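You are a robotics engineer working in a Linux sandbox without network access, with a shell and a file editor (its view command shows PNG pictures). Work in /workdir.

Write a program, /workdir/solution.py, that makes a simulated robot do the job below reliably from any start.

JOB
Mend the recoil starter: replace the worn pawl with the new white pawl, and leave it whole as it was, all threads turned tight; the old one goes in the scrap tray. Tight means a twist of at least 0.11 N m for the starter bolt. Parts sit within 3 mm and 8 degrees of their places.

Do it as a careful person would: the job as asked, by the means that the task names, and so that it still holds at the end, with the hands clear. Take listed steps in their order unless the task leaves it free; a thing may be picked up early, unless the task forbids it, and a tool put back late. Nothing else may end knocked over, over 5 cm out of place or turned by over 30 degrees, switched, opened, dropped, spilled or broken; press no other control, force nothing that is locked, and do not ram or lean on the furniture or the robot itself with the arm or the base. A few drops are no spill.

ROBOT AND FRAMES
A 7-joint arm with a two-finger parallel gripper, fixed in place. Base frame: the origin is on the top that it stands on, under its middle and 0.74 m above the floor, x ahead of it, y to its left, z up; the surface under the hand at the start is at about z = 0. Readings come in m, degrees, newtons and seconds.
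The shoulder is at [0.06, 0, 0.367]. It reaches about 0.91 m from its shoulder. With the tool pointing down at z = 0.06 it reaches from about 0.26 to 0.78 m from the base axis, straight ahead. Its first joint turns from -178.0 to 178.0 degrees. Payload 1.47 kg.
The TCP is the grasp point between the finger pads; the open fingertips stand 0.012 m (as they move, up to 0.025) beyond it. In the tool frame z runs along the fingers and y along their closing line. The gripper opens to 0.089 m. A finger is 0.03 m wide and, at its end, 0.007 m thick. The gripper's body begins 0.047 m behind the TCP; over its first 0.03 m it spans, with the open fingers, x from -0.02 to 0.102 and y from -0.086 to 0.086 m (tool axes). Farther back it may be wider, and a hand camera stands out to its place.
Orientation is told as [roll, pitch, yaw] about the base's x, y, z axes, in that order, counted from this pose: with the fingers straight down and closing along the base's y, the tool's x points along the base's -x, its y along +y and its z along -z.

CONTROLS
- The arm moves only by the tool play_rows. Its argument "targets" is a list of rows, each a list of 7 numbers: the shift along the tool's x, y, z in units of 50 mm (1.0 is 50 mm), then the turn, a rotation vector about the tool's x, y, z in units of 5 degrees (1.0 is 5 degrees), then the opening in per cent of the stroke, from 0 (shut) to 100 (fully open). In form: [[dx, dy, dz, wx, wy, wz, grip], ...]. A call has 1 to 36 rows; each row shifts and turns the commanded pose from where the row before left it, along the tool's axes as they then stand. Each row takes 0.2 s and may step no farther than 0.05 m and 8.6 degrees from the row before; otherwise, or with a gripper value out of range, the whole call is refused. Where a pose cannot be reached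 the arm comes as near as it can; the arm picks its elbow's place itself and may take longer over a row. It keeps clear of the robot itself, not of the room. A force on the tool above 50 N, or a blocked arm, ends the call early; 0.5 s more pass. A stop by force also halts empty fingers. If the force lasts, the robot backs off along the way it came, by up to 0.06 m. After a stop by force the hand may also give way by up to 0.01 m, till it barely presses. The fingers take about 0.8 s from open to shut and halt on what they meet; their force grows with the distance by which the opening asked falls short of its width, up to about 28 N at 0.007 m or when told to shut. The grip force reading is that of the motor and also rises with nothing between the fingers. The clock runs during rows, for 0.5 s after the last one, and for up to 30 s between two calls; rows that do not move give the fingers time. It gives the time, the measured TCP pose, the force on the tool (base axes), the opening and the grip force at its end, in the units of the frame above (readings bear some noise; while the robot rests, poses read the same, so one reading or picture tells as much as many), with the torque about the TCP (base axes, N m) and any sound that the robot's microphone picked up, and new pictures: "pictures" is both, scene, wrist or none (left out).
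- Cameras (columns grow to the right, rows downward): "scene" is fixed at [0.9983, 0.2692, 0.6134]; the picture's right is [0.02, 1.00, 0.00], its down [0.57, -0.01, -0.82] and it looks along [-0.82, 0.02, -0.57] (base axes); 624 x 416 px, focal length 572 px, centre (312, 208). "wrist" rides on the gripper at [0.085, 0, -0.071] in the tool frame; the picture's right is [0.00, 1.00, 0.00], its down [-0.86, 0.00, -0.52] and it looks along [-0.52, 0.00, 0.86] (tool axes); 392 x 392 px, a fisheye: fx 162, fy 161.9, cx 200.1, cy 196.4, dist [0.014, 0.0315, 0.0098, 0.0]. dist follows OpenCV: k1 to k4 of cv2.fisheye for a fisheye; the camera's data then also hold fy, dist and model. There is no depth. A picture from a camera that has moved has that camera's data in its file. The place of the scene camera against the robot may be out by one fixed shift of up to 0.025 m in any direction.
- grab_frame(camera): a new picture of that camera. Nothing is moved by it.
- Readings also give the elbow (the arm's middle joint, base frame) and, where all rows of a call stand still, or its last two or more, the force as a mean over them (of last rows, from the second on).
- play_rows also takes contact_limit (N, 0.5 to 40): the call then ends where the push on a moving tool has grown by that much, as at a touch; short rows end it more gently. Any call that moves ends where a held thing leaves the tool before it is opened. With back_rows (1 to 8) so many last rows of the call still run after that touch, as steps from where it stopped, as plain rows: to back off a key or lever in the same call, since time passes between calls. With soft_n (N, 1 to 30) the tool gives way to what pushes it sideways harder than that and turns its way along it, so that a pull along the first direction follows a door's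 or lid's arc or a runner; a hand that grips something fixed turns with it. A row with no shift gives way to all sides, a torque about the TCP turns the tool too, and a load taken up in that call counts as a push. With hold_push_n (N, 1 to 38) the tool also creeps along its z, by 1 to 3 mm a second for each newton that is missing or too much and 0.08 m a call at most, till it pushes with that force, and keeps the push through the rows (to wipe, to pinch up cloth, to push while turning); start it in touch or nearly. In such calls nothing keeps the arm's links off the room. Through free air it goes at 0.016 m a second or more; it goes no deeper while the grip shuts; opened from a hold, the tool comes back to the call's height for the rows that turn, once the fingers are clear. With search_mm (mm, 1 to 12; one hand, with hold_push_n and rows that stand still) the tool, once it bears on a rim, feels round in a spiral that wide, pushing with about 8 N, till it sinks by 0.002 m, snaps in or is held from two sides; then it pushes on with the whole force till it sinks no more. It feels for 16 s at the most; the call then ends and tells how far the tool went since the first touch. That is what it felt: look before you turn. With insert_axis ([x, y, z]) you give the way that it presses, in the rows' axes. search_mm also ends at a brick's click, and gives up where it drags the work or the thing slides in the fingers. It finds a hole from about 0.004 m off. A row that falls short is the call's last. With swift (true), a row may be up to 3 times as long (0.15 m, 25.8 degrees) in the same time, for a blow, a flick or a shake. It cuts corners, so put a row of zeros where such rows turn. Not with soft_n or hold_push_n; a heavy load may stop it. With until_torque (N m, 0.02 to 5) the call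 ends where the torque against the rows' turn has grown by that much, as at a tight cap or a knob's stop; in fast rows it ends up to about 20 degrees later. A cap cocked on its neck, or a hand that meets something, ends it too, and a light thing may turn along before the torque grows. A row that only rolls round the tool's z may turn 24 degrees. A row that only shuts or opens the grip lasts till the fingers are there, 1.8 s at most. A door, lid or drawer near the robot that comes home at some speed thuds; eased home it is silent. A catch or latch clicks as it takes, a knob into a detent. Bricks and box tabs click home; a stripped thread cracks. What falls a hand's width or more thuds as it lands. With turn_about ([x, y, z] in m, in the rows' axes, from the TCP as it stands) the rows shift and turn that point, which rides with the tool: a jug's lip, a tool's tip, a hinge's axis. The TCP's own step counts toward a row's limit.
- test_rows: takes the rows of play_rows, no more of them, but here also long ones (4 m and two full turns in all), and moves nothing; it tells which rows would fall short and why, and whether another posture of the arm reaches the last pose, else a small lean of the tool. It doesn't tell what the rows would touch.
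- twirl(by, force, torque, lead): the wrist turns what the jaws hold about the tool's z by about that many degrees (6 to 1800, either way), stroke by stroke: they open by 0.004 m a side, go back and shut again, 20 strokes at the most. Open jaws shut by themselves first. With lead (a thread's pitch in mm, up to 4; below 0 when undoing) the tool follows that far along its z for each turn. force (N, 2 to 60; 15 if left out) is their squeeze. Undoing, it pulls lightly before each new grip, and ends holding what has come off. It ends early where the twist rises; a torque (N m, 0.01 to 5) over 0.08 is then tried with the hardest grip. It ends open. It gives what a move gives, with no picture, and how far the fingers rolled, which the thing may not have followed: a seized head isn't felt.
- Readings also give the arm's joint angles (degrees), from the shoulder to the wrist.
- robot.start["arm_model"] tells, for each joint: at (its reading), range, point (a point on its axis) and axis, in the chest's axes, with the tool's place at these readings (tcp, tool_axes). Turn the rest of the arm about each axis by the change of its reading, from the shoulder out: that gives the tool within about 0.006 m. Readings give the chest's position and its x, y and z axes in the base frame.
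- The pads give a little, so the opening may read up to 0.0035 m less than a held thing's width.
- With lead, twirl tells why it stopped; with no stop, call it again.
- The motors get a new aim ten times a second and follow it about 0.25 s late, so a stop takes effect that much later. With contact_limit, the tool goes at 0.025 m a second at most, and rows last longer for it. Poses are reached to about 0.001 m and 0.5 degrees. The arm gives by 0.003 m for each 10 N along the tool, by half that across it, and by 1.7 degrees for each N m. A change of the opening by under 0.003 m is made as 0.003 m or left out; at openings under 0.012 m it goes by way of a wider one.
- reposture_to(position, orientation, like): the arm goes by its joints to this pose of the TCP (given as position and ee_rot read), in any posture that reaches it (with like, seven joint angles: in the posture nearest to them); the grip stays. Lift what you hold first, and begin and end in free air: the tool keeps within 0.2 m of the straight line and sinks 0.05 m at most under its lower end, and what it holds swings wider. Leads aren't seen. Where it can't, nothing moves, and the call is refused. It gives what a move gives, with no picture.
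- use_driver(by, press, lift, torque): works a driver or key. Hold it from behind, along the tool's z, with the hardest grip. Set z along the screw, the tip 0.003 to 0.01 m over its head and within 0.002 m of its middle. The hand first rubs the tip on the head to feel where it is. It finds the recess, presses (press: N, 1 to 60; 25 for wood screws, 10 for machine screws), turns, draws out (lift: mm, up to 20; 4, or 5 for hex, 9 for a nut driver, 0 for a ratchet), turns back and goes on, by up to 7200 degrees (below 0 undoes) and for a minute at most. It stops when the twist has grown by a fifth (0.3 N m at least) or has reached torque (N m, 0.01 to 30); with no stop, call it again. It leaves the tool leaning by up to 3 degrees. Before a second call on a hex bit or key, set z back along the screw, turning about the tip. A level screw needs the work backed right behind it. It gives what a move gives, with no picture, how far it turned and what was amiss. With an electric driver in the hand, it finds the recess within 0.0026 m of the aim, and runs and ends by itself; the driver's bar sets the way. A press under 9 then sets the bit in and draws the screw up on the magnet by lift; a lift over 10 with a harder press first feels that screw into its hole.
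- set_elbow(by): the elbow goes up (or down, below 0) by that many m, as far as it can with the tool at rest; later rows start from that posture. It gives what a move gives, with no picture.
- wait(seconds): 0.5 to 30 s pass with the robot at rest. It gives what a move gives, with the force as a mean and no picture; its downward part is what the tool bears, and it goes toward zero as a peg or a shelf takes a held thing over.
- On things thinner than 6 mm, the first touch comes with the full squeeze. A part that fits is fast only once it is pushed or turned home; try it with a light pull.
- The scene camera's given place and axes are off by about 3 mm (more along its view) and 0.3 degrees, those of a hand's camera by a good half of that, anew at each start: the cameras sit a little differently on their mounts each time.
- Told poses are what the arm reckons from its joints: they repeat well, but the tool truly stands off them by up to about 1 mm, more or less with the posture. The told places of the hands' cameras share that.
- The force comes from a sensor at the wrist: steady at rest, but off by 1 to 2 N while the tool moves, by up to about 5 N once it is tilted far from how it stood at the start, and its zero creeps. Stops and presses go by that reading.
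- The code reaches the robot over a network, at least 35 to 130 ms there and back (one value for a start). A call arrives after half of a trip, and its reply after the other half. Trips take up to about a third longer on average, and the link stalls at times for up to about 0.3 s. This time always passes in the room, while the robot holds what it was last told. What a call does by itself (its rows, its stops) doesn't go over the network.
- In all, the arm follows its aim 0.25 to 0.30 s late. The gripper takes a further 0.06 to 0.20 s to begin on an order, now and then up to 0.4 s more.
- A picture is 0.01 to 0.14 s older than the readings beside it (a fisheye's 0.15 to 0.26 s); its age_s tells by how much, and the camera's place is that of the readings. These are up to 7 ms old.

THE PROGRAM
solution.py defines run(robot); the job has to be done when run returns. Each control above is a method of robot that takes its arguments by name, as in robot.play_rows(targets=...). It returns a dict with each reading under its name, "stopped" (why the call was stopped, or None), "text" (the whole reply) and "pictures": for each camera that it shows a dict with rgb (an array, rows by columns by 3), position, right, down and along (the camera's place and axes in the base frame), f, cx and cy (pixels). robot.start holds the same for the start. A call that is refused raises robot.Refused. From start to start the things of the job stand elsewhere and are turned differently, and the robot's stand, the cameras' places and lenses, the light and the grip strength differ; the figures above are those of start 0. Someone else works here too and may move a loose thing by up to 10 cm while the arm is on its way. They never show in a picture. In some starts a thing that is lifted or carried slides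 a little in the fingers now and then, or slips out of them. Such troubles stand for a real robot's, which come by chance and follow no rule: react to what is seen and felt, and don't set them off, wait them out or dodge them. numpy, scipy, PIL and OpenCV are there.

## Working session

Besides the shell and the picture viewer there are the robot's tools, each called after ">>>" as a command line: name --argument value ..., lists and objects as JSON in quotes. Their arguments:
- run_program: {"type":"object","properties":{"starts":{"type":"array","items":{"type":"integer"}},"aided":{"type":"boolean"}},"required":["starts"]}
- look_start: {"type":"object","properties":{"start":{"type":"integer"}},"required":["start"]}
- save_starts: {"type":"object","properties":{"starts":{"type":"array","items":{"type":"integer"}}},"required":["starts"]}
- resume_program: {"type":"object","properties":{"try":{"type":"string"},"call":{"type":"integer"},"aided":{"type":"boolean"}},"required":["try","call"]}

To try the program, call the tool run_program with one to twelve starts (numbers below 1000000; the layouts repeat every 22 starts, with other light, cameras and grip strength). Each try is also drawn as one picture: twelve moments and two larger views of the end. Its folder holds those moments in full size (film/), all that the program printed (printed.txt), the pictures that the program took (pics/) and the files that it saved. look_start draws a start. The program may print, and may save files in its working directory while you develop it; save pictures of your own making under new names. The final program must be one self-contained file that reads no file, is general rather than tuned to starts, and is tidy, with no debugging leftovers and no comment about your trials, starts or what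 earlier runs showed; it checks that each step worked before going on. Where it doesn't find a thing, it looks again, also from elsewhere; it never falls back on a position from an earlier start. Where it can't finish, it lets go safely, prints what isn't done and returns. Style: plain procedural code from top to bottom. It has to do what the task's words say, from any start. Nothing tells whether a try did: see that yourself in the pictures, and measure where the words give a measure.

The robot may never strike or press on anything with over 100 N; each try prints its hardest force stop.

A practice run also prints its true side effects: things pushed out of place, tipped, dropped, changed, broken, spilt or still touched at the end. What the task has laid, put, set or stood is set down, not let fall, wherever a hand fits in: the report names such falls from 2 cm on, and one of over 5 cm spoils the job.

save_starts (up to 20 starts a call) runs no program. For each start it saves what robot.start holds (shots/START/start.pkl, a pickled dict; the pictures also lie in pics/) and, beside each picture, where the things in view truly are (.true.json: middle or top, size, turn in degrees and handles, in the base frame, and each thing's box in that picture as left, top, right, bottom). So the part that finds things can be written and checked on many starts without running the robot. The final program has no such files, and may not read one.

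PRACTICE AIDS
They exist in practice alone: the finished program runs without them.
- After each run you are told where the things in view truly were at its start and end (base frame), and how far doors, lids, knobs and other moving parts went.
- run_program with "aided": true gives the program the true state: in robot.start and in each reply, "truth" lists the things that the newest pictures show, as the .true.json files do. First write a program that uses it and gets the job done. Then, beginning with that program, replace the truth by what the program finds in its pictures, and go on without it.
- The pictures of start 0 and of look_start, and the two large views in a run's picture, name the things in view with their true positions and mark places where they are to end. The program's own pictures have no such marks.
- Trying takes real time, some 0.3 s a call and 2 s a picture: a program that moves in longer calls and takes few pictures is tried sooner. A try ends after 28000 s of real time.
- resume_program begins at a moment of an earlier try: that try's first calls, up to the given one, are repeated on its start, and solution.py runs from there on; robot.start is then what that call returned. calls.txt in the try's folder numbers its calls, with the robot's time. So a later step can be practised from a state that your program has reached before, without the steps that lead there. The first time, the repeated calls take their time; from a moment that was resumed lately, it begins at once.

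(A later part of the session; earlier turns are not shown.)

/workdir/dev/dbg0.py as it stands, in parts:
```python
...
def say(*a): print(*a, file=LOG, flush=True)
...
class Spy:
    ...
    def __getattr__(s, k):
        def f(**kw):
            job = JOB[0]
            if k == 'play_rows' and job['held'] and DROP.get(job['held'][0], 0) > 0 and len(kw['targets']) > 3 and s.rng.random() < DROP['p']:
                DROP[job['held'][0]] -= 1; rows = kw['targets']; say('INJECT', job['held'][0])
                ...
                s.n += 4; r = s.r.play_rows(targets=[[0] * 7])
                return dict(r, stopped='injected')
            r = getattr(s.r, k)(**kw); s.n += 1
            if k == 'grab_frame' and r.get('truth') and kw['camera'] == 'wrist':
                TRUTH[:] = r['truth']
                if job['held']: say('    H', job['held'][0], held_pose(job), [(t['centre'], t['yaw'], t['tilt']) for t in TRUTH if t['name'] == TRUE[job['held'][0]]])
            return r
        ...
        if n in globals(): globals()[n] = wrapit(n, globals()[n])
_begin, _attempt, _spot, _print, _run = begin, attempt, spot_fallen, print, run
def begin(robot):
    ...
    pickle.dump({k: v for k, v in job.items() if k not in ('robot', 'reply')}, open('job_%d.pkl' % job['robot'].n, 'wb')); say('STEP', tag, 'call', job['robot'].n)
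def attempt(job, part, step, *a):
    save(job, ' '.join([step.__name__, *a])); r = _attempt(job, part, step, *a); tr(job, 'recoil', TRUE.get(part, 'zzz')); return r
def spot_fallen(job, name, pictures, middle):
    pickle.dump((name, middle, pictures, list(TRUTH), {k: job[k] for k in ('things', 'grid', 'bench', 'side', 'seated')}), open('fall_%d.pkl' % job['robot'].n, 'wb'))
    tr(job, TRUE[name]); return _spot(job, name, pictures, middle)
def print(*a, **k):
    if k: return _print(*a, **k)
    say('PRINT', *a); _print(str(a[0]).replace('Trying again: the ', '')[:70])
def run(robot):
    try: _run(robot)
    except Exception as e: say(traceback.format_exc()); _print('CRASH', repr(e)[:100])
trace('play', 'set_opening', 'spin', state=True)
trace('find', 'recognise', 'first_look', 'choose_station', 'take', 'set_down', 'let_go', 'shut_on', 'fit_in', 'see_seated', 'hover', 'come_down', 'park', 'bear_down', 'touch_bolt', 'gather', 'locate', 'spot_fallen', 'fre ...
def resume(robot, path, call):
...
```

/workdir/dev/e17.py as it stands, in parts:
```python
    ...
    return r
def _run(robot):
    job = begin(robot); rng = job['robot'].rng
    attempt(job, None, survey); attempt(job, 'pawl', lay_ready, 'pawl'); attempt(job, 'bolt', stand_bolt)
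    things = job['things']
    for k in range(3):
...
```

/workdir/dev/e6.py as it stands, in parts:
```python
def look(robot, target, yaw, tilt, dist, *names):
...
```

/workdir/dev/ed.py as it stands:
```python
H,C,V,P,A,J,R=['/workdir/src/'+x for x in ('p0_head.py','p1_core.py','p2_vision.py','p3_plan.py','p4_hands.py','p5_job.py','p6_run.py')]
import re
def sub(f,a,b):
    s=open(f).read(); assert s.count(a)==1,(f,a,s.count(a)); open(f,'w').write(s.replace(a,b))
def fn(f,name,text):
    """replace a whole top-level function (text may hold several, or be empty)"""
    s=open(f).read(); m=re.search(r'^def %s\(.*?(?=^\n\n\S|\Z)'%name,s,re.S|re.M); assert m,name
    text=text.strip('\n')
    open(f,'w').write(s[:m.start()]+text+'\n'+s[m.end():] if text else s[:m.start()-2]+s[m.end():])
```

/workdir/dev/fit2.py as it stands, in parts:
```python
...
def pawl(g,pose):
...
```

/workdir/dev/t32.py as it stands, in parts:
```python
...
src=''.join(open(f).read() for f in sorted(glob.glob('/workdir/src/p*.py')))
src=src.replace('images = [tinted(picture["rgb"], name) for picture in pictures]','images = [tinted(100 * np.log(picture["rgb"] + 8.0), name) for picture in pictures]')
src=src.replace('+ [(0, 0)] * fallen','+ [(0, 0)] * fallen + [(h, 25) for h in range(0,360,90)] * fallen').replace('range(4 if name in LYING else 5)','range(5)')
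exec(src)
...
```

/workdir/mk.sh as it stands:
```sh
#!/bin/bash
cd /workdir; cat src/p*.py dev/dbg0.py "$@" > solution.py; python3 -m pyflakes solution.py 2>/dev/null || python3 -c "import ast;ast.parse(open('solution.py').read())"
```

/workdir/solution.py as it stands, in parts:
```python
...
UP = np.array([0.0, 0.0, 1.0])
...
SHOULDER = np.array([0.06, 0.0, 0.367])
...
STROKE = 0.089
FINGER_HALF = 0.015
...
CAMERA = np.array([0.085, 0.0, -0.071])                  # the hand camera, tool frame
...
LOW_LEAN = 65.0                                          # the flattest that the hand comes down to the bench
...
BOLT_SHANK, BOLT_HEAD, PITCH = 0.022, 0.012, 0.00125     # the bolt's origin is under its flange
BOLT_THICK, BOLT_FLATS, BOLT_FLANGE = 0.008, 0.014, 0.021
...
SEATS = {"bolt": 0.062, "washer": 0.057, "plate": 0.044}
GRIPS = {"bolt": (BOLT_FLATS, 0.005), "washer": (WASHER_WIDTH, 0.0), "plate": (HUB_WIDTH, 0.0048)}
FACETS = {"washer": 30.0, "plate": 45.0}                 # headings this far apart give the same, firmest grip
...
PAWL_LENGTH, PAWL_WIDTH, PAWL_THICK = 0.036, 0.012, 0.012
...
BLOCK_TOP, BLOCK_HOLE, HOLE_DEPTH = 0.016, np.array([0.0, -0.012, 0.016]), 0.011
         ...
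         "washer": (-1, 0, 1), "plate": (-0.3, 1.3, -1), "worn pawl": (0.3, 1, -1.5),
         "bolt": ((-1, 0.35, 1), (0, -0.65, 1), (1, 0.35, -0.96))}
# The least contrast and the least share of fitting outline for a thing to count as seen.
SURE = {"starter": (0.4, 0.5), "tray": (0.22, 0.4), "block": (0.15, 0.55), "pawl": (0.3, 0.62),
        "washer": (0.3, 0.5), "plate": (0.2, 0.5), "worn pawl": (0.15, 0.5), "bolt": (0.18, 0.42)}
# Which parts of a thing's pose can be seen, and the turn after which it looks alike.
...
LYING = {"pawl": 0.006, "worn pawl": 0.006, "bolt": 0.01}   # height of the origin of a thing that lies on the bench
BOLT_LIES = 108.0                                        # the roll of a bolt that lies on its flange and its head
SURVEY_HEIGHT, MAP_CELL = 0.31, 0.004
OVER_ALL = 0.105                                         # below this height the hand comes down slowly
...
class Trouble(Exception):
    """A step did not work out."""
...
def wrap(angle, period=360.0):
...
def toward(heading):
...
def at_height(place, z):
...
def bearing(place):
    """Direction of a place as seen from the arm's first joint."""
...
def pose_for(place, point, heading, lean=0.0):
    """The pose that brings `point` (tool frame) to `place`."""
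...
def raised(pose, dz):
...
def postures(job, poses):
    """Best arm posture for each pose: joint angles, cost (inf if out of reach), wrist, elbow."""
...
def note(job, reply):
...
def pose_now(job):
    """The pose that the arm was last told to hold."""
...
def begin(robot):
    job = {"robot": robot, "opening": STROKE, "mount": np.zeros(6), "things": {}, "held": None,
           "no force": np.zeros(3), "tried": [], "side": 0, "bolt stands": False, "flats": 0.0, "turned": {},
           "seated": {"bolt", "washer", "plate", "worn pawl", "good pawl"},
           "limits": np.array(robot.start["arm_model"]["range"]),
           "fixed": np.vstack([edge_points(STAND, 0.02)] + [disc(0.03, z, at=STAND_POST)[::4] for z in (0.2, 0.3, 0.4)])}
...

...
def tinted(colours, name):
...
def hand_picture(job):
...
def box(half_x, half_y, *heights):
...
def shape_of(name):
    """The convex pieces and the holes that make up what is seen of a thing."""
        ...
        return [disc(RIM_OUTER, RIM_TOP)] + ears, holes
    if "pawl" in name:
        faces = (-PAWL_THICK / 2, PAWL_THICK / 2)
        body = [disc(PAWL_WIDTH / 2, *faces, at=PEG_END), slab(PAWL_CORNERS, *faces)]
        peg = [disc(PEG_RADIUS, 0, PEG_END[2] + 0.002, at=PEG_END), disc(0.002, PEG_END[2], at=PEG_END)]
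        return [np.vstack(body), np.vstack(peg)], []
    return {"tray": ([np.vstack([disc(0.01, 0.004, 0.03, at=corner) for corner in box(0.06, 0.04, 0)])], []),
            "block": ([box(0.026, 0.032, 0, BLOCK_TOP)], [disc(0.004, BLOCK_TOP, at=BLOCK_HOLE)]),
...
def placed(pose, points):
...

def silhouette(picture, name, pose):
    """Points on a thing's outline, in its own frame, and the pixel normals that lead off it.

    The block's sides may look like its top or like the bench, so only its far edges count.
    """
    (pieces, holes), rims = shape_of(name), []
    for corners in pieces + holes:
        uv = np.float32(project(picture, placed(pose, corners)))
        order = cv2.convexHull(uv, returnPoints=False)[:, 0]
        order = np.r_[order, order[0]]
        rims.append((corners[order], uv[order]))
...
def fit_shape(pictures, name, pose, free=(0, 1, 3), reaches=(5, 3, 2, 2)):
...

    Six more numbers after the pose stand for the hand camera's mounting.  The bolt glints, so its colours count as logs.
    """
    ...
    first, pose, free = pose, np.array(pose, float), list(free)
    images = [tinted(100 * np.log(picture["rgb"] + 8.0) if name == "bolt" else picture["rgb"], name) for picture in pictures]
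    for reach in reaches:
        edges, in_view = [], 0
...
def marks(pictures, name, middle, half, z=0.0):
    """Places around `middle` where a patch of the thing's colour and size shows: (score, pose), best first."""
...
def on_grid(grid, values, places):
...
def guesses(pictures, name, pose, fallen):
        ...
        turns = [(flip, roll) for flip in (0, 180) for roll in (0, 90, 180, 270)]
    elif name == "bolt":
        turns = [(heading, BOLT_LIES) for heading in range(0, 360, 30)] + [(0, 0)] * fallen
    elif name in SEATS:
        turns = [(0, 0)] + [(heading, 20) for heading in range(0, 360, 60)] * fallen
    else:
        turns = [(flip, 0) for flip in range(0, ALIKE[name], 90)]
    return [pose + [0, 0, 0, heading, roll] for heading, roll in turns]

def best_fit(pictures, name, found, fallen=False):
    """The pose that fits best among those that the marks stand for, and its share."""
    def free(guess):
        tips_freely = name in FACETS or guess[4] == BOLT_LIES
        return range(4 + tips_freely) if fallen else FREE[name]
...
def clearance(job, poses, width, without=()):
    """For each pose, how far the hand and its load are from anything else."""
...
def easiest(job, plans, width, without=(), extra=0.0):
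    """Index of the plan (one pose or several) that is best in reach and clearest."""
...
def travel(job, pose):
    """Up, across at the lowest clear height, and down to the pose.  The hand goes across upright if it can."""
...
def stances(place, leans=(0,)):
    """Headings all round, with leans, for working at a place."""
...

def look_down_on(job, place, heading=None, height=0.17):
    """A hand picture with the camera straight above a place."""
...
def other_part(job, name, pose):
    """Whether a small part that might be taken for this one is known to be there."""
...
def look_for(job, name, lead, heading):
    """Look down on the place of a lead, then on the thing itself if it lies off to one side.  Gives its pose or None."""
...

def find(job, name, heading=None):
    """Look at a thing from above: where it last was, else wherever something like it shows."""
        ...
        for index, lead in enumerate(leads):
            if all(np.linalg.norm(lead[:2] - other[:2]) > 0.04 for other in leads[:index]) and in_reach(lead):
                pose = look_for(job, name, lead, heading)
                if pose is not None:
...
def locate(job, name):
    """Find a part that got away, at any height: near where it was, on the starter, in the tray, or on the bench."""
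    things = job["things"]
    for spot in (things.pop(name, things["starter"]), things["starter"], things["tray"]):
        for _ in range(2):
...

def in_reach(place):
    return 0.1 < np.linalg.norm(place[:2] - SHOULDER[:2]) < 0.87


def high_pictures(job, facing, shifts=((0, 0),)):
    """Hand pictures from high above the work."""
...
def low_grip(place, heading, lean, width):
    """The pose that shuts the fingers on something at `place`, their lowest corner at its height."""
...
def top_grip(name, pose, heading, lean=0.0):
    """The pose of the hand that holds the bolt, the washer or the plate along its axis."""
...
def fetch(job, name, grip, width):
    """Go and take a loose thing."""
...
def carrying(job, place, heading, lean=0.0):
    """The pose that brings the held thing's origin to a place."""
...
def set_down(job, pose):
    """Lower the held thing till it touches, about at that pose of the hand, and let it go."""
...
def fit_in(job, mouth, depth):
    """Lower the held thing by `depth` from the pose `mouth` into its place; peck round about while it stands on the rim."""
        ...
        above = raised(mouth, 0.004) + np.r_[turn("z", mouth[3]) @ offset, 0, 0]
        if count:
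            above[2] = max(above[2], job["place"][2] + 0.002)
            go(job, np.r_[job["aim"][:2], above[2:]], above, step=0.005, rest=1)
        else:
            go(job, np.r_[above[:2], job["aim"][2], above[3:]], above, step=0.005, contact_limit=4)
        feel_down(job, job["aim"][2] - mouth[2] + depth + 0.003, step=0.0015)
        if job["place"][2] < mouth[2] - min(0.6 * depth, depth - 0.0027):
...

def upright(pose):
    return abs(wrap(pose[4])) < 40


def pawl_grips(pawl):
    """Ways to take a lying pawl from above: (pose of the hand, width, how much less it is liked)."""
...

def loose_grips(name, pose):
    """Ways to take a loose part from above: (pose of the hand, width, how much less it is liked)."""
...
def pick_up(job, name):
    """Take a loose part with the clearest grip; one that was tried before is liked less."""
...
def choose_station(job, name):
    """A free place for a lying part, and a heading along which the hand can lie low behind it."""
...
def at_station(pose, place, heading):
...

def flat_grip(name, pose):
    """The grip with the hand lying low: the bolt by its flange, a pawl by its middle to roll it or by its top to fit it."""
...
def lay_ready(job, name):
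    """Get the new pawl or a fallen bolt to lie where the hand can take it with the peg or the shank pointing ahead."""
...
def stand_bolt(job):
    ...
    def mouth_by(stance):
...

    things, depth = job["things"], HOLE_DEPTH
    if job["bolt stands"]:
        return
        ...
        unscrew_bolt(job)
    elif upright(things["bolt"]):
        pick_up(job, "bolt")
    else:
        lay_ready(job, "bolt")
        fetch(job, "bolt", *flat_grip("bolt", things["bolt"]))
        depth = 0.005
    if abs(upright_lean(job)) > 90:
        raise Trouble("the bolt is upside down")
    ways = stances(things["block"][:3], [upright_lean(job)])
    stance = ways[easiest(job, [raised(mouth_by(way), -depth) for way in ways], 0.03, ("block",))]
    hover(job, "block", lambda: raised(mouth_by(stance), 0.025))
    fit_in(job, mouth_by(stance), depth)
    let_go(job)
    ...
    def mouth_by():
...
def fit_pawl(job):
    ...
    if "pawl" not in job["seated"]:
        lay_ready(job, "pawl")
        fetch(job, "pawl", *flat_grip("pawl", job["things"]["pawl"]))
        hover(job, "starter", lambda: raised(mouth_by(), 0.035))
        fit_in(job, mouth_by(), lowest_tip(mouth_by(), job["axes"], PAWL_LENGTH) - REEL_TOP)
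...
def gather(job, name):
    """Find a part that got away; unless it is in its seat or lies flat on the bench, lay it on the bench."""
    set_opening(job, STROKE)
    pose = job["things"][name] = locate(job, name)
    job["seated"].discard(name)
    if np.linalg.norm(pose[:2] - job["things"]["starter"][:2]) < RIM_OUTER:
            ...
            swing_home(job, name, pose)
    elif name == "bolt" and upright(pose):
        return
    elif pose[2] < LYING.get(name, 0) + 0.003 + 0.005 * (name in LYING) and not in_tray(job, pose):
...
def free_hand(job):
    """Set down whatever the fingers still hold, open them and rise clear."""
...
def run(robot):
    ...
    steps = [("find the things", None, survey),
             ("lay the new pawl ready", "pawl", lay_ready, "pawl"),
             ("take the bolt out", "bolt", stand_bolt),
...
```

```bash
cd /workdir && cat > /tmp/e.py <<'E'
exec(open('/workdir/dev/ed.py').read())
sub(H,'''"bolt": ((-1, 0.35, 1), (0, -0.65, 1), (1, 0.35, -0.96))}''','''"bolt": ((-0.7, 0.3, 1), (1.3, 0, -0.7))}''')
sub(H,'''"bolt": (0.18, 0.42)}''','''"bolt": (0.17, 0.5)}''')
sub(H,'''BOLT_LIES = 108.0                                        # the roll of a bolt that lies on its flange and its head
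''','''BOLT_LIES = 71.0                                         # the roll of a bolt that lies on its flange and its tip
''')
sub(V,'''    images = [tinted(100 * np.log(picture["rgb"] + 8.0) if name == "bolt" else picture["rgb"], name) for picture in pictures]
''','''    images = [tinted(picture["rgb"], name) for picture in pictures]
''')
sub(V,'''  The bolt glints, so its colours count as logs.''','')
sub(V,'''only its far edges count.
    """
    (pieces, holes), rims = shape_of(name), []
''','''only its far edges count.
    A lying bolt mirrors the ground in its sides, so only the top of its head and of its shank count.
    """
    (pieces, holes), rims = shape_of(name), []
    if name == "bolt" and not upright(pose):
        pieces = [box(0, 0.005, 0.001, BOLT_HEAD) + [0.007, 0, 0], box(0, 0.0023, 0.004, -BOLT_SHANK) + [0.003, 0, 0]]
''')
fn(A,'upright','') if False else None
sub(A,'''def upright(pose):
    return abs(wrap(pose[4])) < 40


''','')
sub(V,'''def silhouette(''','''def upright(pose):
    return abs(wrap(pose[4])) < 40


def silhouette(''')
sub(V,'''    if "pawl" in name:
        turns = [(flip, roll) for flip in (0, 180) for roll in (0, 90, 180, 270)]
    elif name == "bolt":
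        turns = [(heading, BOLT_LIES) for heading in range(0, 360, 30)] + [(0, 0)] * fallen
    elif name in SEATS:
''','''    if name == "bolt":
        lying = [pose + np.r_[0.006 * toward(heading) - 0.005 * fallen * UP, heading, 85] for heading in range(0, 360, 30)]
        return lying + [pose] * fallen
    if "pawl" in name:
        turns = [(flip, roll) for flip in (0, 180) for roll in (0, 90, 180, 270)]
    elif name in FACETS:
''')
sub(V,'''name in FACETS or guess[4] == BOLT_LIES''','''name in FACETS or (name == "bolt" and not upright(guess))''')
fn(P,'look_down_on','''
def viewpoint(job, place, heading=None, height=0.17):
    """The pose of the hand that holds the camera straight above a place."""
    heading = pose_now(job)[3] - bearing(job["aim"]) + bearing(place) if heading is None else heading
    poses = np.array([pose_for(at_height(place, height + more), CAMERA, *stance)
                      for more in (0, 0.04, 0.1) for stance in stances(place, (0, -15, -30, 15))])
    extra = abs(wrap(poses[:, 3] - heading)) / 120 + abs(poses[:, 4]) / 25 + 20 * poses[:, 2]
    return poses[easiest(job, poses, job["width"], extra=extra)]


def look_down_on(job, place, heading=None, height=0.17):
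    travel(job, viewpoint(job, place, heading, height))
    return hand_picture(job)


def in_reach(job, place):
    """Whether a place is on the bench and the hand camera can get above it."""
    try:
        return on_grid(job["grid"], job["bench"], place)[0] and clearance(job, viewpoint(job, place), job["width"])[0] > 0.005
    except Trouble:
        return False
''')
s=open(P).read(); a='''def in_reach(place):
    return 0.1 < np.linalg.norm(place[:2] - SHOULDER[:2]) < 0.87


'''; assert a in s; open(P,'w').write(s.replace(a,''))
sub(P,"and in_reach(lead):","and in_reach(job, lead):")
fn(P,'locate','''
def look_around(job, name, spot):
    """The pose of a part near a spot, at any height and however tipped, from three views; or None."""
    for _ in range(3):
        job["view turn"] += 40
        places = [spot[:3] + 0.045 * toward(job["view turn"] + angle) for angle in (0, 120, 240)]
        pictures = [look_down_on(job, place, height=0.2) for place in places if in_reach(job, place)]
        pose, share = spot_fallen(job, name, pictures, spot) if len(pictures) > 1 else (None, 0)
        if share < 0.7 * SURE[name][1]:
            break
        if np.linalg.norm(pose[:2] - spot[:2]) < 0.045 and share > (0.9 if name == "bolt" else 0.8) * SURE[name][1]:
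            return pose
        spot = pose
    return None


def locate(job, name):
    """Find a part that got away: near where it was, on the starter, in the tray, farther around, or anywhere."""
    things = job["things"]
    last = job["last seen"][name] = things.pop(name, job["last seen"].get(name, things["starter"]))
    for spot in [last, things["starter"], things["tray"], *(last[:3] + 0.16 * toward(np.arange(0.0, 360.0, 60))), None]:
        pose = look_around(job, name, find(job, name) if spot is None else spot)
        if pose is not None:
            things[name] = pose
            return pose
    del things[name]
    raise Trouble(f"the {name} is not to be seen")
''')
fn(P,'spot_fallen','''
def spot_fallen(job, name, pictures, middle):
    """The likeliest pose of a fallen part near `middle`, and its share."""
    found = [mark for z in np.arange(0, 0.07, 0.015) for mark in marks(pictures, name, middle, 0.13, z + LYING.get(name, 0))
             if on_grid(job["grid"], job["bench"], mark[1])[0] and not other_part(job, name, mark[1])]
    found.sort(key=lambda mark: -mark[0])
    found = [mark for index, mark in enumerate(found)
             if sum(np.linalg.norm(mark[1][:2] - other[1][:2]) < 0.015 for other in found[:index]) < 2]
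    pose, share = best_fit(pictures, name, found[:12], fallen=True)
    return pose, share * (pose is not None and not other_part(job, name, pose))
''')
sub(C,'''"flats": 0.0, "turned": {},
''','''"flats": 0.0, "turned": {},
           "last seen": {}, "view turn": 0,
''')
fn(A,'loose_grips','''
def bolt_grips(bolt):
    """Ways to take a lying bolt from above, by its head, shank or flange: (pose of the hand, width, how much less it is liked)."""
    holds = [(0.005, -FINGER_HALF, BOLT_FLATS, 0.0), (-0.004, FINGER_HALF, BOLT_THICK, 3.0), (0.001, 0, BOLT_FLANGE, 4.0)]
    return [(low_grip(placed(bolt, along * UP) - 0.005 * UP + shift * toward(bolt[3]), bolt[3] + facing, 0, width), width,
             dislike + 3 * (facing == 0 and bolt[4] > 88))
            for along, shift, width, dislike in holds for facing in (0, 180)]


def loose_grips(name, pose):
    """Ways to take a loose part from above: (pose of the hand, width, how much less it is liked)."""
    if "pawl" in name:
        return pawl_grips(pose)
    if name == "bolt" and not upright(pose):
        return bolt_grips(pose)
    ways = [(pose[3] + facing, share * pose[4] * np.cos(np.radians(facing)),
             abs(pose[4]) * (abs(np.sin(np.radians(facing))) / 2 + (1 - share) / 5))
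            for facing in range(0, 360, 15) for share in (1, 0.5)]
    return [(top_grip(name, pose, heading, lean), GRIPS[name][0], dislike) for heading, lean, dislike in ways]
''')
fn(A,'flat_grip','''
def flat_grip(pawl):
    """The grip on a lying pawl with the hand lying low: by its middle to roll it, or by its top to fit it."""
    return low_grip(at_height(pawl, 0) - PAWL_THICK / 2 * (pawl[4] == 90) * toward(pawl[3]), pawl[3], LOW_LEAN, PAWL_LENGTH)
''')
fn(A,'lay_ready','''
def bring_to_station(job, name, tip=0.0):
    """Lay a part down at the station, turned its way as far as the arm can, and tipped by that much."""
    pose, (place, heading) = job["things"][name], job["station"]
    pick_up(job, name)
    start, lean = pose_now(job)[3:]
    ways = np.array([(off, share * tip * np.cos(np.radians(start - pose[3])), abs(off) / 6 + 4 * (1 - share))
                     for off in (0, -60, 60, -120, 120) for share in (1, 0)])
    poses = [carrying(job, at_height(place, LYING[name]), start + heading - pose[3] + off, lean + more) for off, more, _ in ways]
    set_down(job, poses[easiest(job, poses, job["width"] + 0.012, extra=ways[:, 2])])


def lay_pawl_ready(job):
    """Get the new pawl to lie where the hand can take it with the peg pointing ahead."""
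    for count in range(9):
        pose = find(job, "pawl", job["things"]["pawl"][3] if "pawl" in job["things"] else None)
        if count == 0:
            choose_station(job, "pawl")
        place, heading = job["station"]
        if not at_station(pose, place, heading):
            bring_to_station(job, "pawl")
        elif pose[4] != 90:
            fetch(job, "pawl", flat_grip(pose), PAWL_LENGTH)
            set_down(job, carrying(job, at_height(place, 0.008), heading))
        else:
            return
    raise Trouble("the pawl does not come to lie right")


def retake_bolt(job):
    """Take a fallen bolt by its head; one that lies is first brought to where the hand can get behind it."""
    for _ in range(5):
        pose = job["things"]["bolt"]
        if upright(pose):
            return pick_up(job, "bolt")
        choose_station(job, "bolt")
        if at_station(pose, *job["station"]) and pose[4] < 88:
            pose[2], pose[4] = LYING["bolt"], BOLT_LIES
            return fetch(job, "bolt", top_grip("bolt", pose, pose[3], LOW_LEAN), BOLT_FLATS)
        bring_to_station(job, "bolt", BOLT_LIES - pose[4])
        locate(job, "bolt")
    raise Trouble("the bolt does not come to lie right")
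''')
sub(J,'''    things, depth = job["things"], HOLE_DEPTH
''','''    things = job["things"]
''')
sub(J,'''    elif upright(things["bolt"]):
        pick_up(job, "bolt")
    else:
        lay_ready(job, "bolt")
        fetch(job, "bolt", *flat_grip("bolt", things["bolt"]))
        depth = 0.005
''','''    else:
        retake_bolt(job)
''')
sub(J,"[raised(mouth_by(way), -depth) for way in ways]","[raised(mouth_by(way), -HOLE_DEPTH) for way in ways]")
sub(J,"fit_in(job, mouth_by(stance), depth)","fit_in(job, mouth_by(stance), HOLE_DEPTH)")
sub(J,'''        lay_ready(job, "pawl")
        fetch(job, "pawl", *flat_grip("pawl", job["things"]["pawl"]))
''','''        lay_pawl_ready(job)
        fetch(job, "pawl", flat_grip(job["things"]["pawl"]), PAWL_LENGTH)
''')
sub(R,'''lay_ready, "pawl"),''','''lay_pawl_ready),''')
sub(R,'''    pose = job["things"][name] = locate(job, name)
''','''    pose = locate(job, name)
''')
sub(R,'''    elif name == "bolt" and upright(pose):
''','''    elif name == "bolt":
''')
sub(R,'''unless it is in its seat or lies flat on the bench, lay it on the bench."""''','''unless it is the bolt, is in its seat or lies flat on the bench, lay it on the bench."""''')
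sub('/workdir/dev/e17.py',"lay_ready, 'pawl')","lay_pawl_ready)")
sub('/workdir/dev/dbg0.py',"{k: job[k] for k in ('things', 'grid', 'bench', 'side', 'seated')}), open('fall","dict({k: job[k] for k in ('things', 'bench', 'side', 'seated')}, grid=job['grid'][:2, :2].copy())), open('fall")
s=open('/workdir/dev/e17.py').read(); s=s[:s.index('_rec =')]+s[s.index('def _run'):]; open('/workdir/dev/e17.py','w').write(s)
E
python3 /tmp/e.py; ./mk.sh dev/e17.py && cd /tmp && python3 -c "exec(open('/workdir/solution.py').read())" && echo ok; cd /workdir; rm -rf keep/rec; time python3 dev/t24.py '' | awk '{print}' | sed 's/\[[^]]*\] //' > /tmp/all.txt; wc -l /tmp/all.txt; python3 - <<'E'
import re
for l in open('/tmp/all.txt'):
    m=re.search(r' d (\d+) .*\| ([0-9.]+) err (\d+)',l)
    if not m: continue
    d,sh,err=int(m[1]),float(m[2]),int(m[3])
    if (d<130 and (err>8 or sh<.52)) or (err>8 and sh>.33): print(l,end='')
E
```

```text
ok
94 /tmp/all.txt
026_3_383 bolt d 390 z 0.017 -84.0 0 | 0.37 err 266 0.0230 57 90
027_1_324 bolt d 274 z 0.012 24.0 108 | 0.39 err 346 0.0144 164 65
027_1_465 bolt d 266 z 0.012 24.0 108 | 0.35 err 269 0.0019 303 461
027_7_224 bolt d 69 z 0.017 -72.0 180 | 0.40 err 6 0.0186 256 122
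027_7_230 bolt d 89 z 0.017 -72.0 180 | 0.44 err 5 0.0257 272 92
027_7_279 bolt d 282 z 0.017 -72.0 180 | 0.40 err 348 0.0143 198 88
029_25_236 bolt d 25 z 0.016 91.0 27 | 0.48 err 2 0.0215 -19 0
030_1_160 bolt d 32 z 0.012 -72.0 71 | 0.00 err 180 0.0043 51 101
030_2_154 bolt d 89 z 0.008 -86.0 71 | 0.47 err 4 0.0075 14 70
030_4_194 bolt d 122 z 0.008 -32.0 72 | 0.07 err 261 0.0568 58 86
030_4_200 bolt d 199 z 0.008 -32.0 72 | 0.38 err 98 0.0401 169 74
030_4_206 bolt d 107 z 0.008 -32.0 72 | 0.48 err 6 0.0092 83 68
real	7m41.818s
user	14m18.642s
sys	0m47.849s
```

```bash
cd /workdir && cat > /tmp/e.py <<'E'
exec(open('/workdir/dev/ed.py').read())
sub(H,'''"bolt": (0.17, 0.5)}''','''"bolt": (0.17, 0.56)}''')
fn(P,'look_around','''
def look_around(job, name, spot, heading=None):
    """The pose of a part near a spot, at any height and however tipped, from three views; or None."""
    for _ in range(3):
        job["view turn"] += 40
        places = [spot[:3] + 0.045 * toward(job["view turn"] + angle) for angle in (0, 120, 240)]
        pictures = [look_down_on(job, place, heading, 0.2) for place in places if in_reach(job, place)]
        pose, share = spot_fallen(job, name, pictures, spot) if len(pictures) > 1 else (None, 0)
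        if share < 0.62 * SURE[name][1]:
            break
        if np.linalg.norm(pose[:2] - spot[:2]) < 0.045 and share > job["strictness"] * SURE[name][1]:
            job["things"][name], job["strictness"] = pose, 0.8
            return pose
        spot = pose
    return None
''')
fn(P,'locate','''
def locate(job, name):
    """Find a part that got away: near where it was, on the starter, in the tray, farther around, or anywhere."""
    things = job["things"]
    last = job["last seen"][name] = things.pop(name, job["last seen"].get(name, things["starter"]))
    for spot in [last, things["starter"], things["tray"], *(last[:3] + 0.16 * toward(np.arange(0.0, 360.0, 60)))]:
        if look_around(job, name, spot) is not None:
            return things[name]
    try:
        return find(job, name, look=look_around)
    except Trouble:
        job["strictness"] -= 0.06
        raise
''')
sub(P,"def find(job, name, heading=None):","def find(job, name, heading=None, look=look_for):")
sub(P,"pose = look_for(job, name, lead, heading)","pose = look(job, name, lead, heading)")
sub(P,'''    pose, share = best_fit(pictures, name, found[:12], fallen=True)
    return pose, share * (pose is not None and not other_part(job, name, pose))
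''','''    fits = [best_fit(pictures, name, [mark], fallen=True) for mark in found[:14]]
    return max([fit for fit in fits if not other_part(job, name, fit[0])], key=lambda fit: fit[1], default=(None, 0.0))
''')
sub(C,'''"view turn": 0,''','''"view turn": 0, "strictness": 0.8,''')
E
python3 /tmp/e.py; ./mk.sh dev/e17.py && cd /tmp && python3 -c "exec(open('/workdir/solution.py').read())" && echo ok; cd /workdir; python3 dev/t24.py 030_1_16
```

```text
ok
030_1_160 bolt d 32 z 0.012 -72.0 71 | 0.32 [-0.01, 0.21] err 155 0.0443 36 83
030_1_166 bolt d 182 z 0.012 -72.0 71 | 0.19 [-0.03, 0.0] err 254 0.0196 214 132
```

>>> run_program --starts '[1,2,4,7]' --aided true

```text
start 1: the program ran to its end; ended at 385 s after 206 calls; force stops 0; side effects: none; picture: runs/031_start1/film.png
truly, at the start (base frame, m): recoil starter middle [0.483, 0.21, 0.031], turned 112.0 degrees; white pawl middle [0.283, 0.196, 0.011], turned 94.0 degrees; guide plate middle [0.486, 0.203, 0.051], turned 112.0 degrees; brake washer middle [0.486, 0.203, 0.059], turned 112.0 degrees; starter bolt middle [0.486, 0.203, 0.057], turned 112.0 degrees; scrap top [0.211, 0.287, 0.004], turned -28.0 degrees; scrap tray middle [0.211, 0.287, 0.015], turned -28.0 degrees; pawl block middle [0.079, 0.278, 0.008], turned 177.0 degrees
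truly, at the end (base frame, m): recoil starter middle [0.483, 0.21, 0.031], turned 112.0 degrees; white pawl middle [0.368, 0.328, 0.006], turned 31.0 degrees; guide plate middle [0.486, 0.203, 0.051], turned 112.0 degrees; brake washer middle [0.486, 0.203, 0.06], turned 112.0 degrees; starter bolt middle [0.009, 0.332, 0.008], turned -122.0 degrees; scrap top [0.211, 0.287, 0.004], turned -28.0 degrees; pawl block middle [0.079, 0.28, 0.008], turned 178.0 degrees; stabilizer bottle middle [-0.336, 0.277, 0.04], turned 177.0 degrees; air filter box middle [-0.407, 0.375, 0.016], turned -179.0 degrees; scrap tray middle [0.211, 0.287, 0.015], turned -28.0 degrees; spark plug box middle [-0.456, 0.282, 0.013], turned 171.0 degrees; label feeder middle [-0.418, 0.114, 0.038], turned 177.0 degrees
DROP 0 0.060 of 0.417
Trying again: dropped
Trying again: a place is out of reach
Trying again: a place is out of reach
Trying again: a place is out of reach
Trying again: a place is out of reach
Trying again: a place is out of reach
Trying again: a place is out of reach
Trying again: a place is out of reach
arm was stopped on its way: stopped in row 4: the arm was blocked (arm
Trying again: a place is out of reach
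END False off 81 tilt 71 call 206

start 2: the program ran to its end; ended at 1025 s after 416 calls; force stops 0; side effects: none; picture: runs/031_start2/film.png
truly, at the start (base frame, m): recoil starter middle [0.305, 0.154, 0.031], turned -7.0 degrees; white pawl middle [0.589, 0.101, 0.011], turned 150.0 degrees; guide plate middle [0.297, 0.156, 0.051], turned -7.0 degrees; brake washer middle [0.297, 0.156, 0.059], turned -7.0 degrees; starter bolt middle [0.297, 0.156, 0.057], turned -7.0 degrees; scrap top [0.598, 0.297, 0.004], turned 11.0 degrees; starter leaflet middle [0.281, 0.461, 0.133], turned 27.0 degrees; scrap tray middle [0.598, 0.297, 0.015], turned 11.0 degrees; pawl block middle [0.596, 0.154, 0.008], turned 11.0 degrees
truly, at the end (base frame, m): recoil starter middle [0.305, 0.154, 0.031], turned -6.0 degrees; white pawl middle [0.49, 0.12, 0.006], turned -152.0 degrees; guide plate middle [0.298, 0.155, 0.051], turned -6.0 degrees; brake washer middle [0.298, 0.155, 0.06], turned -6.0 degrees; starter bolt middle [0.599, 0.14, 0.022], turned -109.0 degrees; scrap top [0.598, 0.297, 0.004], turned 11.0 degrees; pawl block middle [0.596, 0.152, 0.008], turned 11.0 degrees; scrap tray middle [0.598, 0.297, 0.015], turned 11.0 degrees; stabilizer bottle middle [0.999, 0.254, 0.04], turned 11.0 degrees; starter leaflet middle [0.281, 0.461, 0.133], turned 27.0 degrees
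DROP 0 0.013 of 0.301
Trying again: dropped
END True off 3 tilt 0 call 186
DROP 1 0.279 of 0.301
Trying again: dropped
bolt is upside down
END True off 2 tilt 0 call 304
DROP 2 0.261 of 0.301
Trying again: dropped
bolt is upside down
END True off 3 tilt 1 call 416

start 4: the program ran to its end; ended at 452 s after 235 calls; force stops 0; side effects: none; picture: runs/031_start4/film.png
truly, at the start (base frame, m): recoil starter middle [0.284, 0.329, 0.031], turned 41.0 degrees; white pawl middle [0.428, 0.234, 0.011], turned 147.0 degrees; guide plate middle [0.278, 0.324, 0.051], turned 41.0 degrees; brake washer middle [0.278, 0.324, 0.059], turned 41.0 degrees; starter bolt middle [0.278, 0.324, 0.057], turned 41.0 degrees; scrap top [0.456, 0.523, 0.004], turned 34.0 degrees; starter leaflet middle [0.007, 0.518, 0.133], turned 36.0 degrees; length of timber middle [-0.238, 0.245, 0.019], turned 121.0 degrees
truly, at the end (base frame, m): recoil starter middle [0.284, 0.329, 0.031], turned 41.0 degrees; white pawl middle [0.431, 0.312, 0.006], turned -127.0 degrees; guide plate middle [0.278, 0.324, 0.051], turned 41.0 degrees; brake washer middle [0.278, 0.324, 0.06], turned 41.0 degrees; starter bolt middle [0.516, 0.381, 0.022], turned 153.0 degrees; scrap top [0.456, 0.523, 0.004], turned 34.0 degrees; pawl block middle [0.509, 0.391, 0.008], turned 34.0 degrees; scrap tray middle [0.456, 0.523, 0.015], turned 34.0 degrees; stabilizer bottle middle [0.842, 0.64, 0.04], turned 34.0 degrees
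DROP 0 0.013 of 0.246
Trying again: dropped
END True off 0 tilt 0 call 164
DROP 1 0.195 of 0.245
Trying again: dropped
END True off 1 tilt 0 call 198
DROP 2 0.102 of 0.244
Trying again: dropped
END True off 2 tilt 0 call 235

start 7: the program ran to its end; ended at 622 s after 281 calls; force stops 0; side effects: none; picture: runs/031_start7/film.png
truly, at the start (base frame, m): recoil starter middle [0.377, 0.257, 0.031], turned 35.0 degrees; white pawl middle [0.576, 0.325, 0.011], turned 83.0 degrees; guide plate middle [0.371, 0.252, 0.051], turned 35.0 degrees; brake washer middle [0.371, 0.252, 0.059], turned 35.0 degrees; starter bolt middle [0.371, 0.252, 0.057], turned 35.0 degrees; worn pawl middle [0.387, 0.279, 0.032], turned 35.0 degrees; scrap top [0.497, 0.511, 0.004], turned 31.0 degrees; pawl block middle [0.542, 0.375, 0.008], turned 31.0 degrees; scrap tray middle [0.497, 0.511, 0.015], turned 31.0 degrees
truly, at the end (base frame, m): recoil starter middle [0.377, 0.257, 0.031], turned 35.0 degrees; white pawl middle [0.202, 0.417, 0.006], turned -80.0 degrees; guide plate middle [0.37, 0.252, 0.051], turned 35.0 degrees; brake washer middle [0.369, 0.252, 0.06], turned 28.0 degrees; starter bolt middle [0.548, 0.365, 0.022], turned 85.0 degrees; worn pawl middle [0.387, 0.279, 0.032], turned 35.0 degrees; scrap top [0.497, 0.511, 0.004], turned 31.0 degrees; pawl block middle [0.543, 0.376, 0.008], turned 31.0 degrees; scrap tray middle [0.497, 0.511, 0.015], turned 31.0 degrees
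DROP 0 0.047 of 0.209
Trying again: dropped
END True off 1 tilt 1 call 155
DROP 1 0.178 of 0.211
Trying again: dropped
fingers do not come down beside the bolt
END True off 0 tilt 0 call 241
bolt slipped from the fingers
END True off 1 tilt 7 call 281
```

```bash
cd /workdir; ./lq 031_start1 "out of reach" 14 26 1 160 | grep -v "free_hand\|gather\|locate\|set_op"; ./lq 031_start1 "was blocked" 1 0 1 300
```

```text
#155 let_go
 #157 play 312.0 [-0.0013 0.3365 0.0617] [159.5 33.2] F [0.7 -1.5 0.7] w 0.0275 q [-57 -22 148 151 97 41 -158] 
 #158 play 315.0 [0.0626 0.3469 0.1294] [161.8 0. ] F [-0.2 -0.4 0.6] w 0.0275 q [-46 -2 136 154 5 24 -76] 
 #160 play 317.3 [0.0663 0.2953 0.1289] [179.8 0. ] F [0.0 -0.4 0.7] w 0.0275 q [-55 8 140 164 -14 22 -82] 
 #162 play 319.1 [0.1342 0.3368 0.129] [-178.1 0. ] F [0.0 -0.5 0.6] w 0.0275 q [-52 -2 130 155 5 24 -108] 
#163 spot_fallen bolt . [0.004 0.3346 0.0095 -20.423 71.3327]
 T starter bolt [0.009 0.332 0.008] -122.0 71 [-0.011 0.027]
 = spot_fallen ([0.0045 0.334 0.0088 -18.0927 71.5201] 0.7637)
#163 choose_station bolt
 #165 play 340.8 [-0.0214 0.3429 0.1293] [-18.1 21.8] F [-0.5 0.1 0.3] w 0.0248 q [-59 -11 171 141 -21 45 147] 
PRINT Trying again: a place is out of reach
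 #166 play[8] 342.2 [-0.0207 0.3421 0.1404] [-18.1 21.8] F [-0.3 -0.5 0.4] w 0.0248 q [-59 -9 170 141 -21 47 146] 
 #168 play 344.8 [-0.0549 0.3551 0.1407] [-16.8 14. ] F [-0.2 0.1 0.2] w 0.0887 q [-58 -8 171 141 -14 41 141] 
PRINT Trying again: a place is out of reach
 #169 play[8] 345.6 [-0.0547 0.3555 0.1406] [-16.8 14. ] F [-0.2 -0.1 0.5] w 0.0887 q [-58 -8 170 141 -14 40 141] 
 #171 play 347.1 [-0.0559 0.3555 0.1407] [-16.8 13.5] F [-0.2 0.1 0.5] w 0.0887 q [-58 -8 171 141 -14 40 141] 
PRINT Trying again: a place is out of reach
 #172 play[8] 347.9 [-0.0558 0.3555 0.1407] [-16.8 13.5] F [-0.4 0.2 0.6] w 0.0887 q [-58 -8 170 141 -14 40 141] 
 #174 play 349.5 [-0.0558 0.3555 0.1407] [-16.8 13.5] F [-0.2 0.1 0.7] w 0.0887 q [-58 -8 170 141 -14 40 141] 
PRINT Trying again: a place is out of reach
 #175 play[8] 350.3 [-0.0558 0.3555 0.1407] [-16.8 13.5] F [-0.3 -0.1 0.5] w 0.0887 q [-58 -8 170 141 -14 40 141] 
 #198 play 377.2 [-0.0246 0.4193 0.1284] [-41.7 0. ] F [-0.2 -0.2 0.7] w 0.0887 q [-58 -15 160 137 10 29 135] 
 #200 play 379.0 [-0.0794 0.4036 0.1286] [-33.9 0. ] F [0.6 -0.6 0.6] w 0.0887 q [-60 -14 170 138 5 29 139] stopped in row 4: the arm was blocked (arm near the robot's body); the
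```

```bash
cd /workdir && cat > /tmp/e.py <<'E'
exec(open('/workdir/dev/ed.py').read())
sub(R,'''def attempt(''','''def unwind(job):
    """Joints one and three may wind up against each other.  Undo that in free air, where the upper arm stands upright."""
    if abs(job["reply"]["joint angles"][2]) < 100 or "bench" not in job:
        return
    middle = bearing(job["middle"])
    poses = np.array([np.r_[at_height(SHOULDER + out * toward(middle + aside), 0.18), middle + aside, 0]
                      for aside in (0, -20, 20, -40, 40) for out in np.arange(0.25, 0.45, 0.01)])
    angles = np.nan_to_num(postures(job, poses)[0])
    best = easiest(job, poses, STROKE, extra=abs(angles[:, 1]) / 4 + abs(poses[:, 3] - middle) / 40
                   + 200 * (0.05 - clearance(job, poses, STROKE)))
    try:
        travel(job, poses[best])
    except Trouble:
        if job["place"][2] < 0.13:
            raise
    note(job, job["robot"].reposture_to(position=poses[best, :3].tolist(), orientation=[0, 0, float(wrap(poses[best, 3] - 180))],
                                        like=angles[best].tolist()))
    job["aim"], job["aim_axes"] = job["place"], job["axes"]


def attempt(''')
sub(R,'''            if count:
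                free_hand(job)
                if part and (part not in job["seated"] or count % 2 == 0):
                    gather(job, part)
            step''','''            if count:
                free_hand(job)
            unwind(job)
            if count and part and (part not in job["seated"] or count % 2 == 0):
                gather(job, part)
            step''')
sub('/workdir/dev/dbg0.py','''            r = getattr(s.r, k)(**kw); s.n += 1
''','''            r = getattr(s.r, k)(**kw); s.n += 1
            if k == 'reposture_to': say('REPOSTURE', np.round(job['reply']['joint angles']), np.round(r['joint angles']), r['time'] - job['reply']['time'], r['stopped'])
''')
E
python3 /tmp/e.py; ./mk.sh dev/e17.py && cd /tmp && python3 -c "exec(open('/workdir/solution.py').read())" && echo ok
```

```text
ok
```

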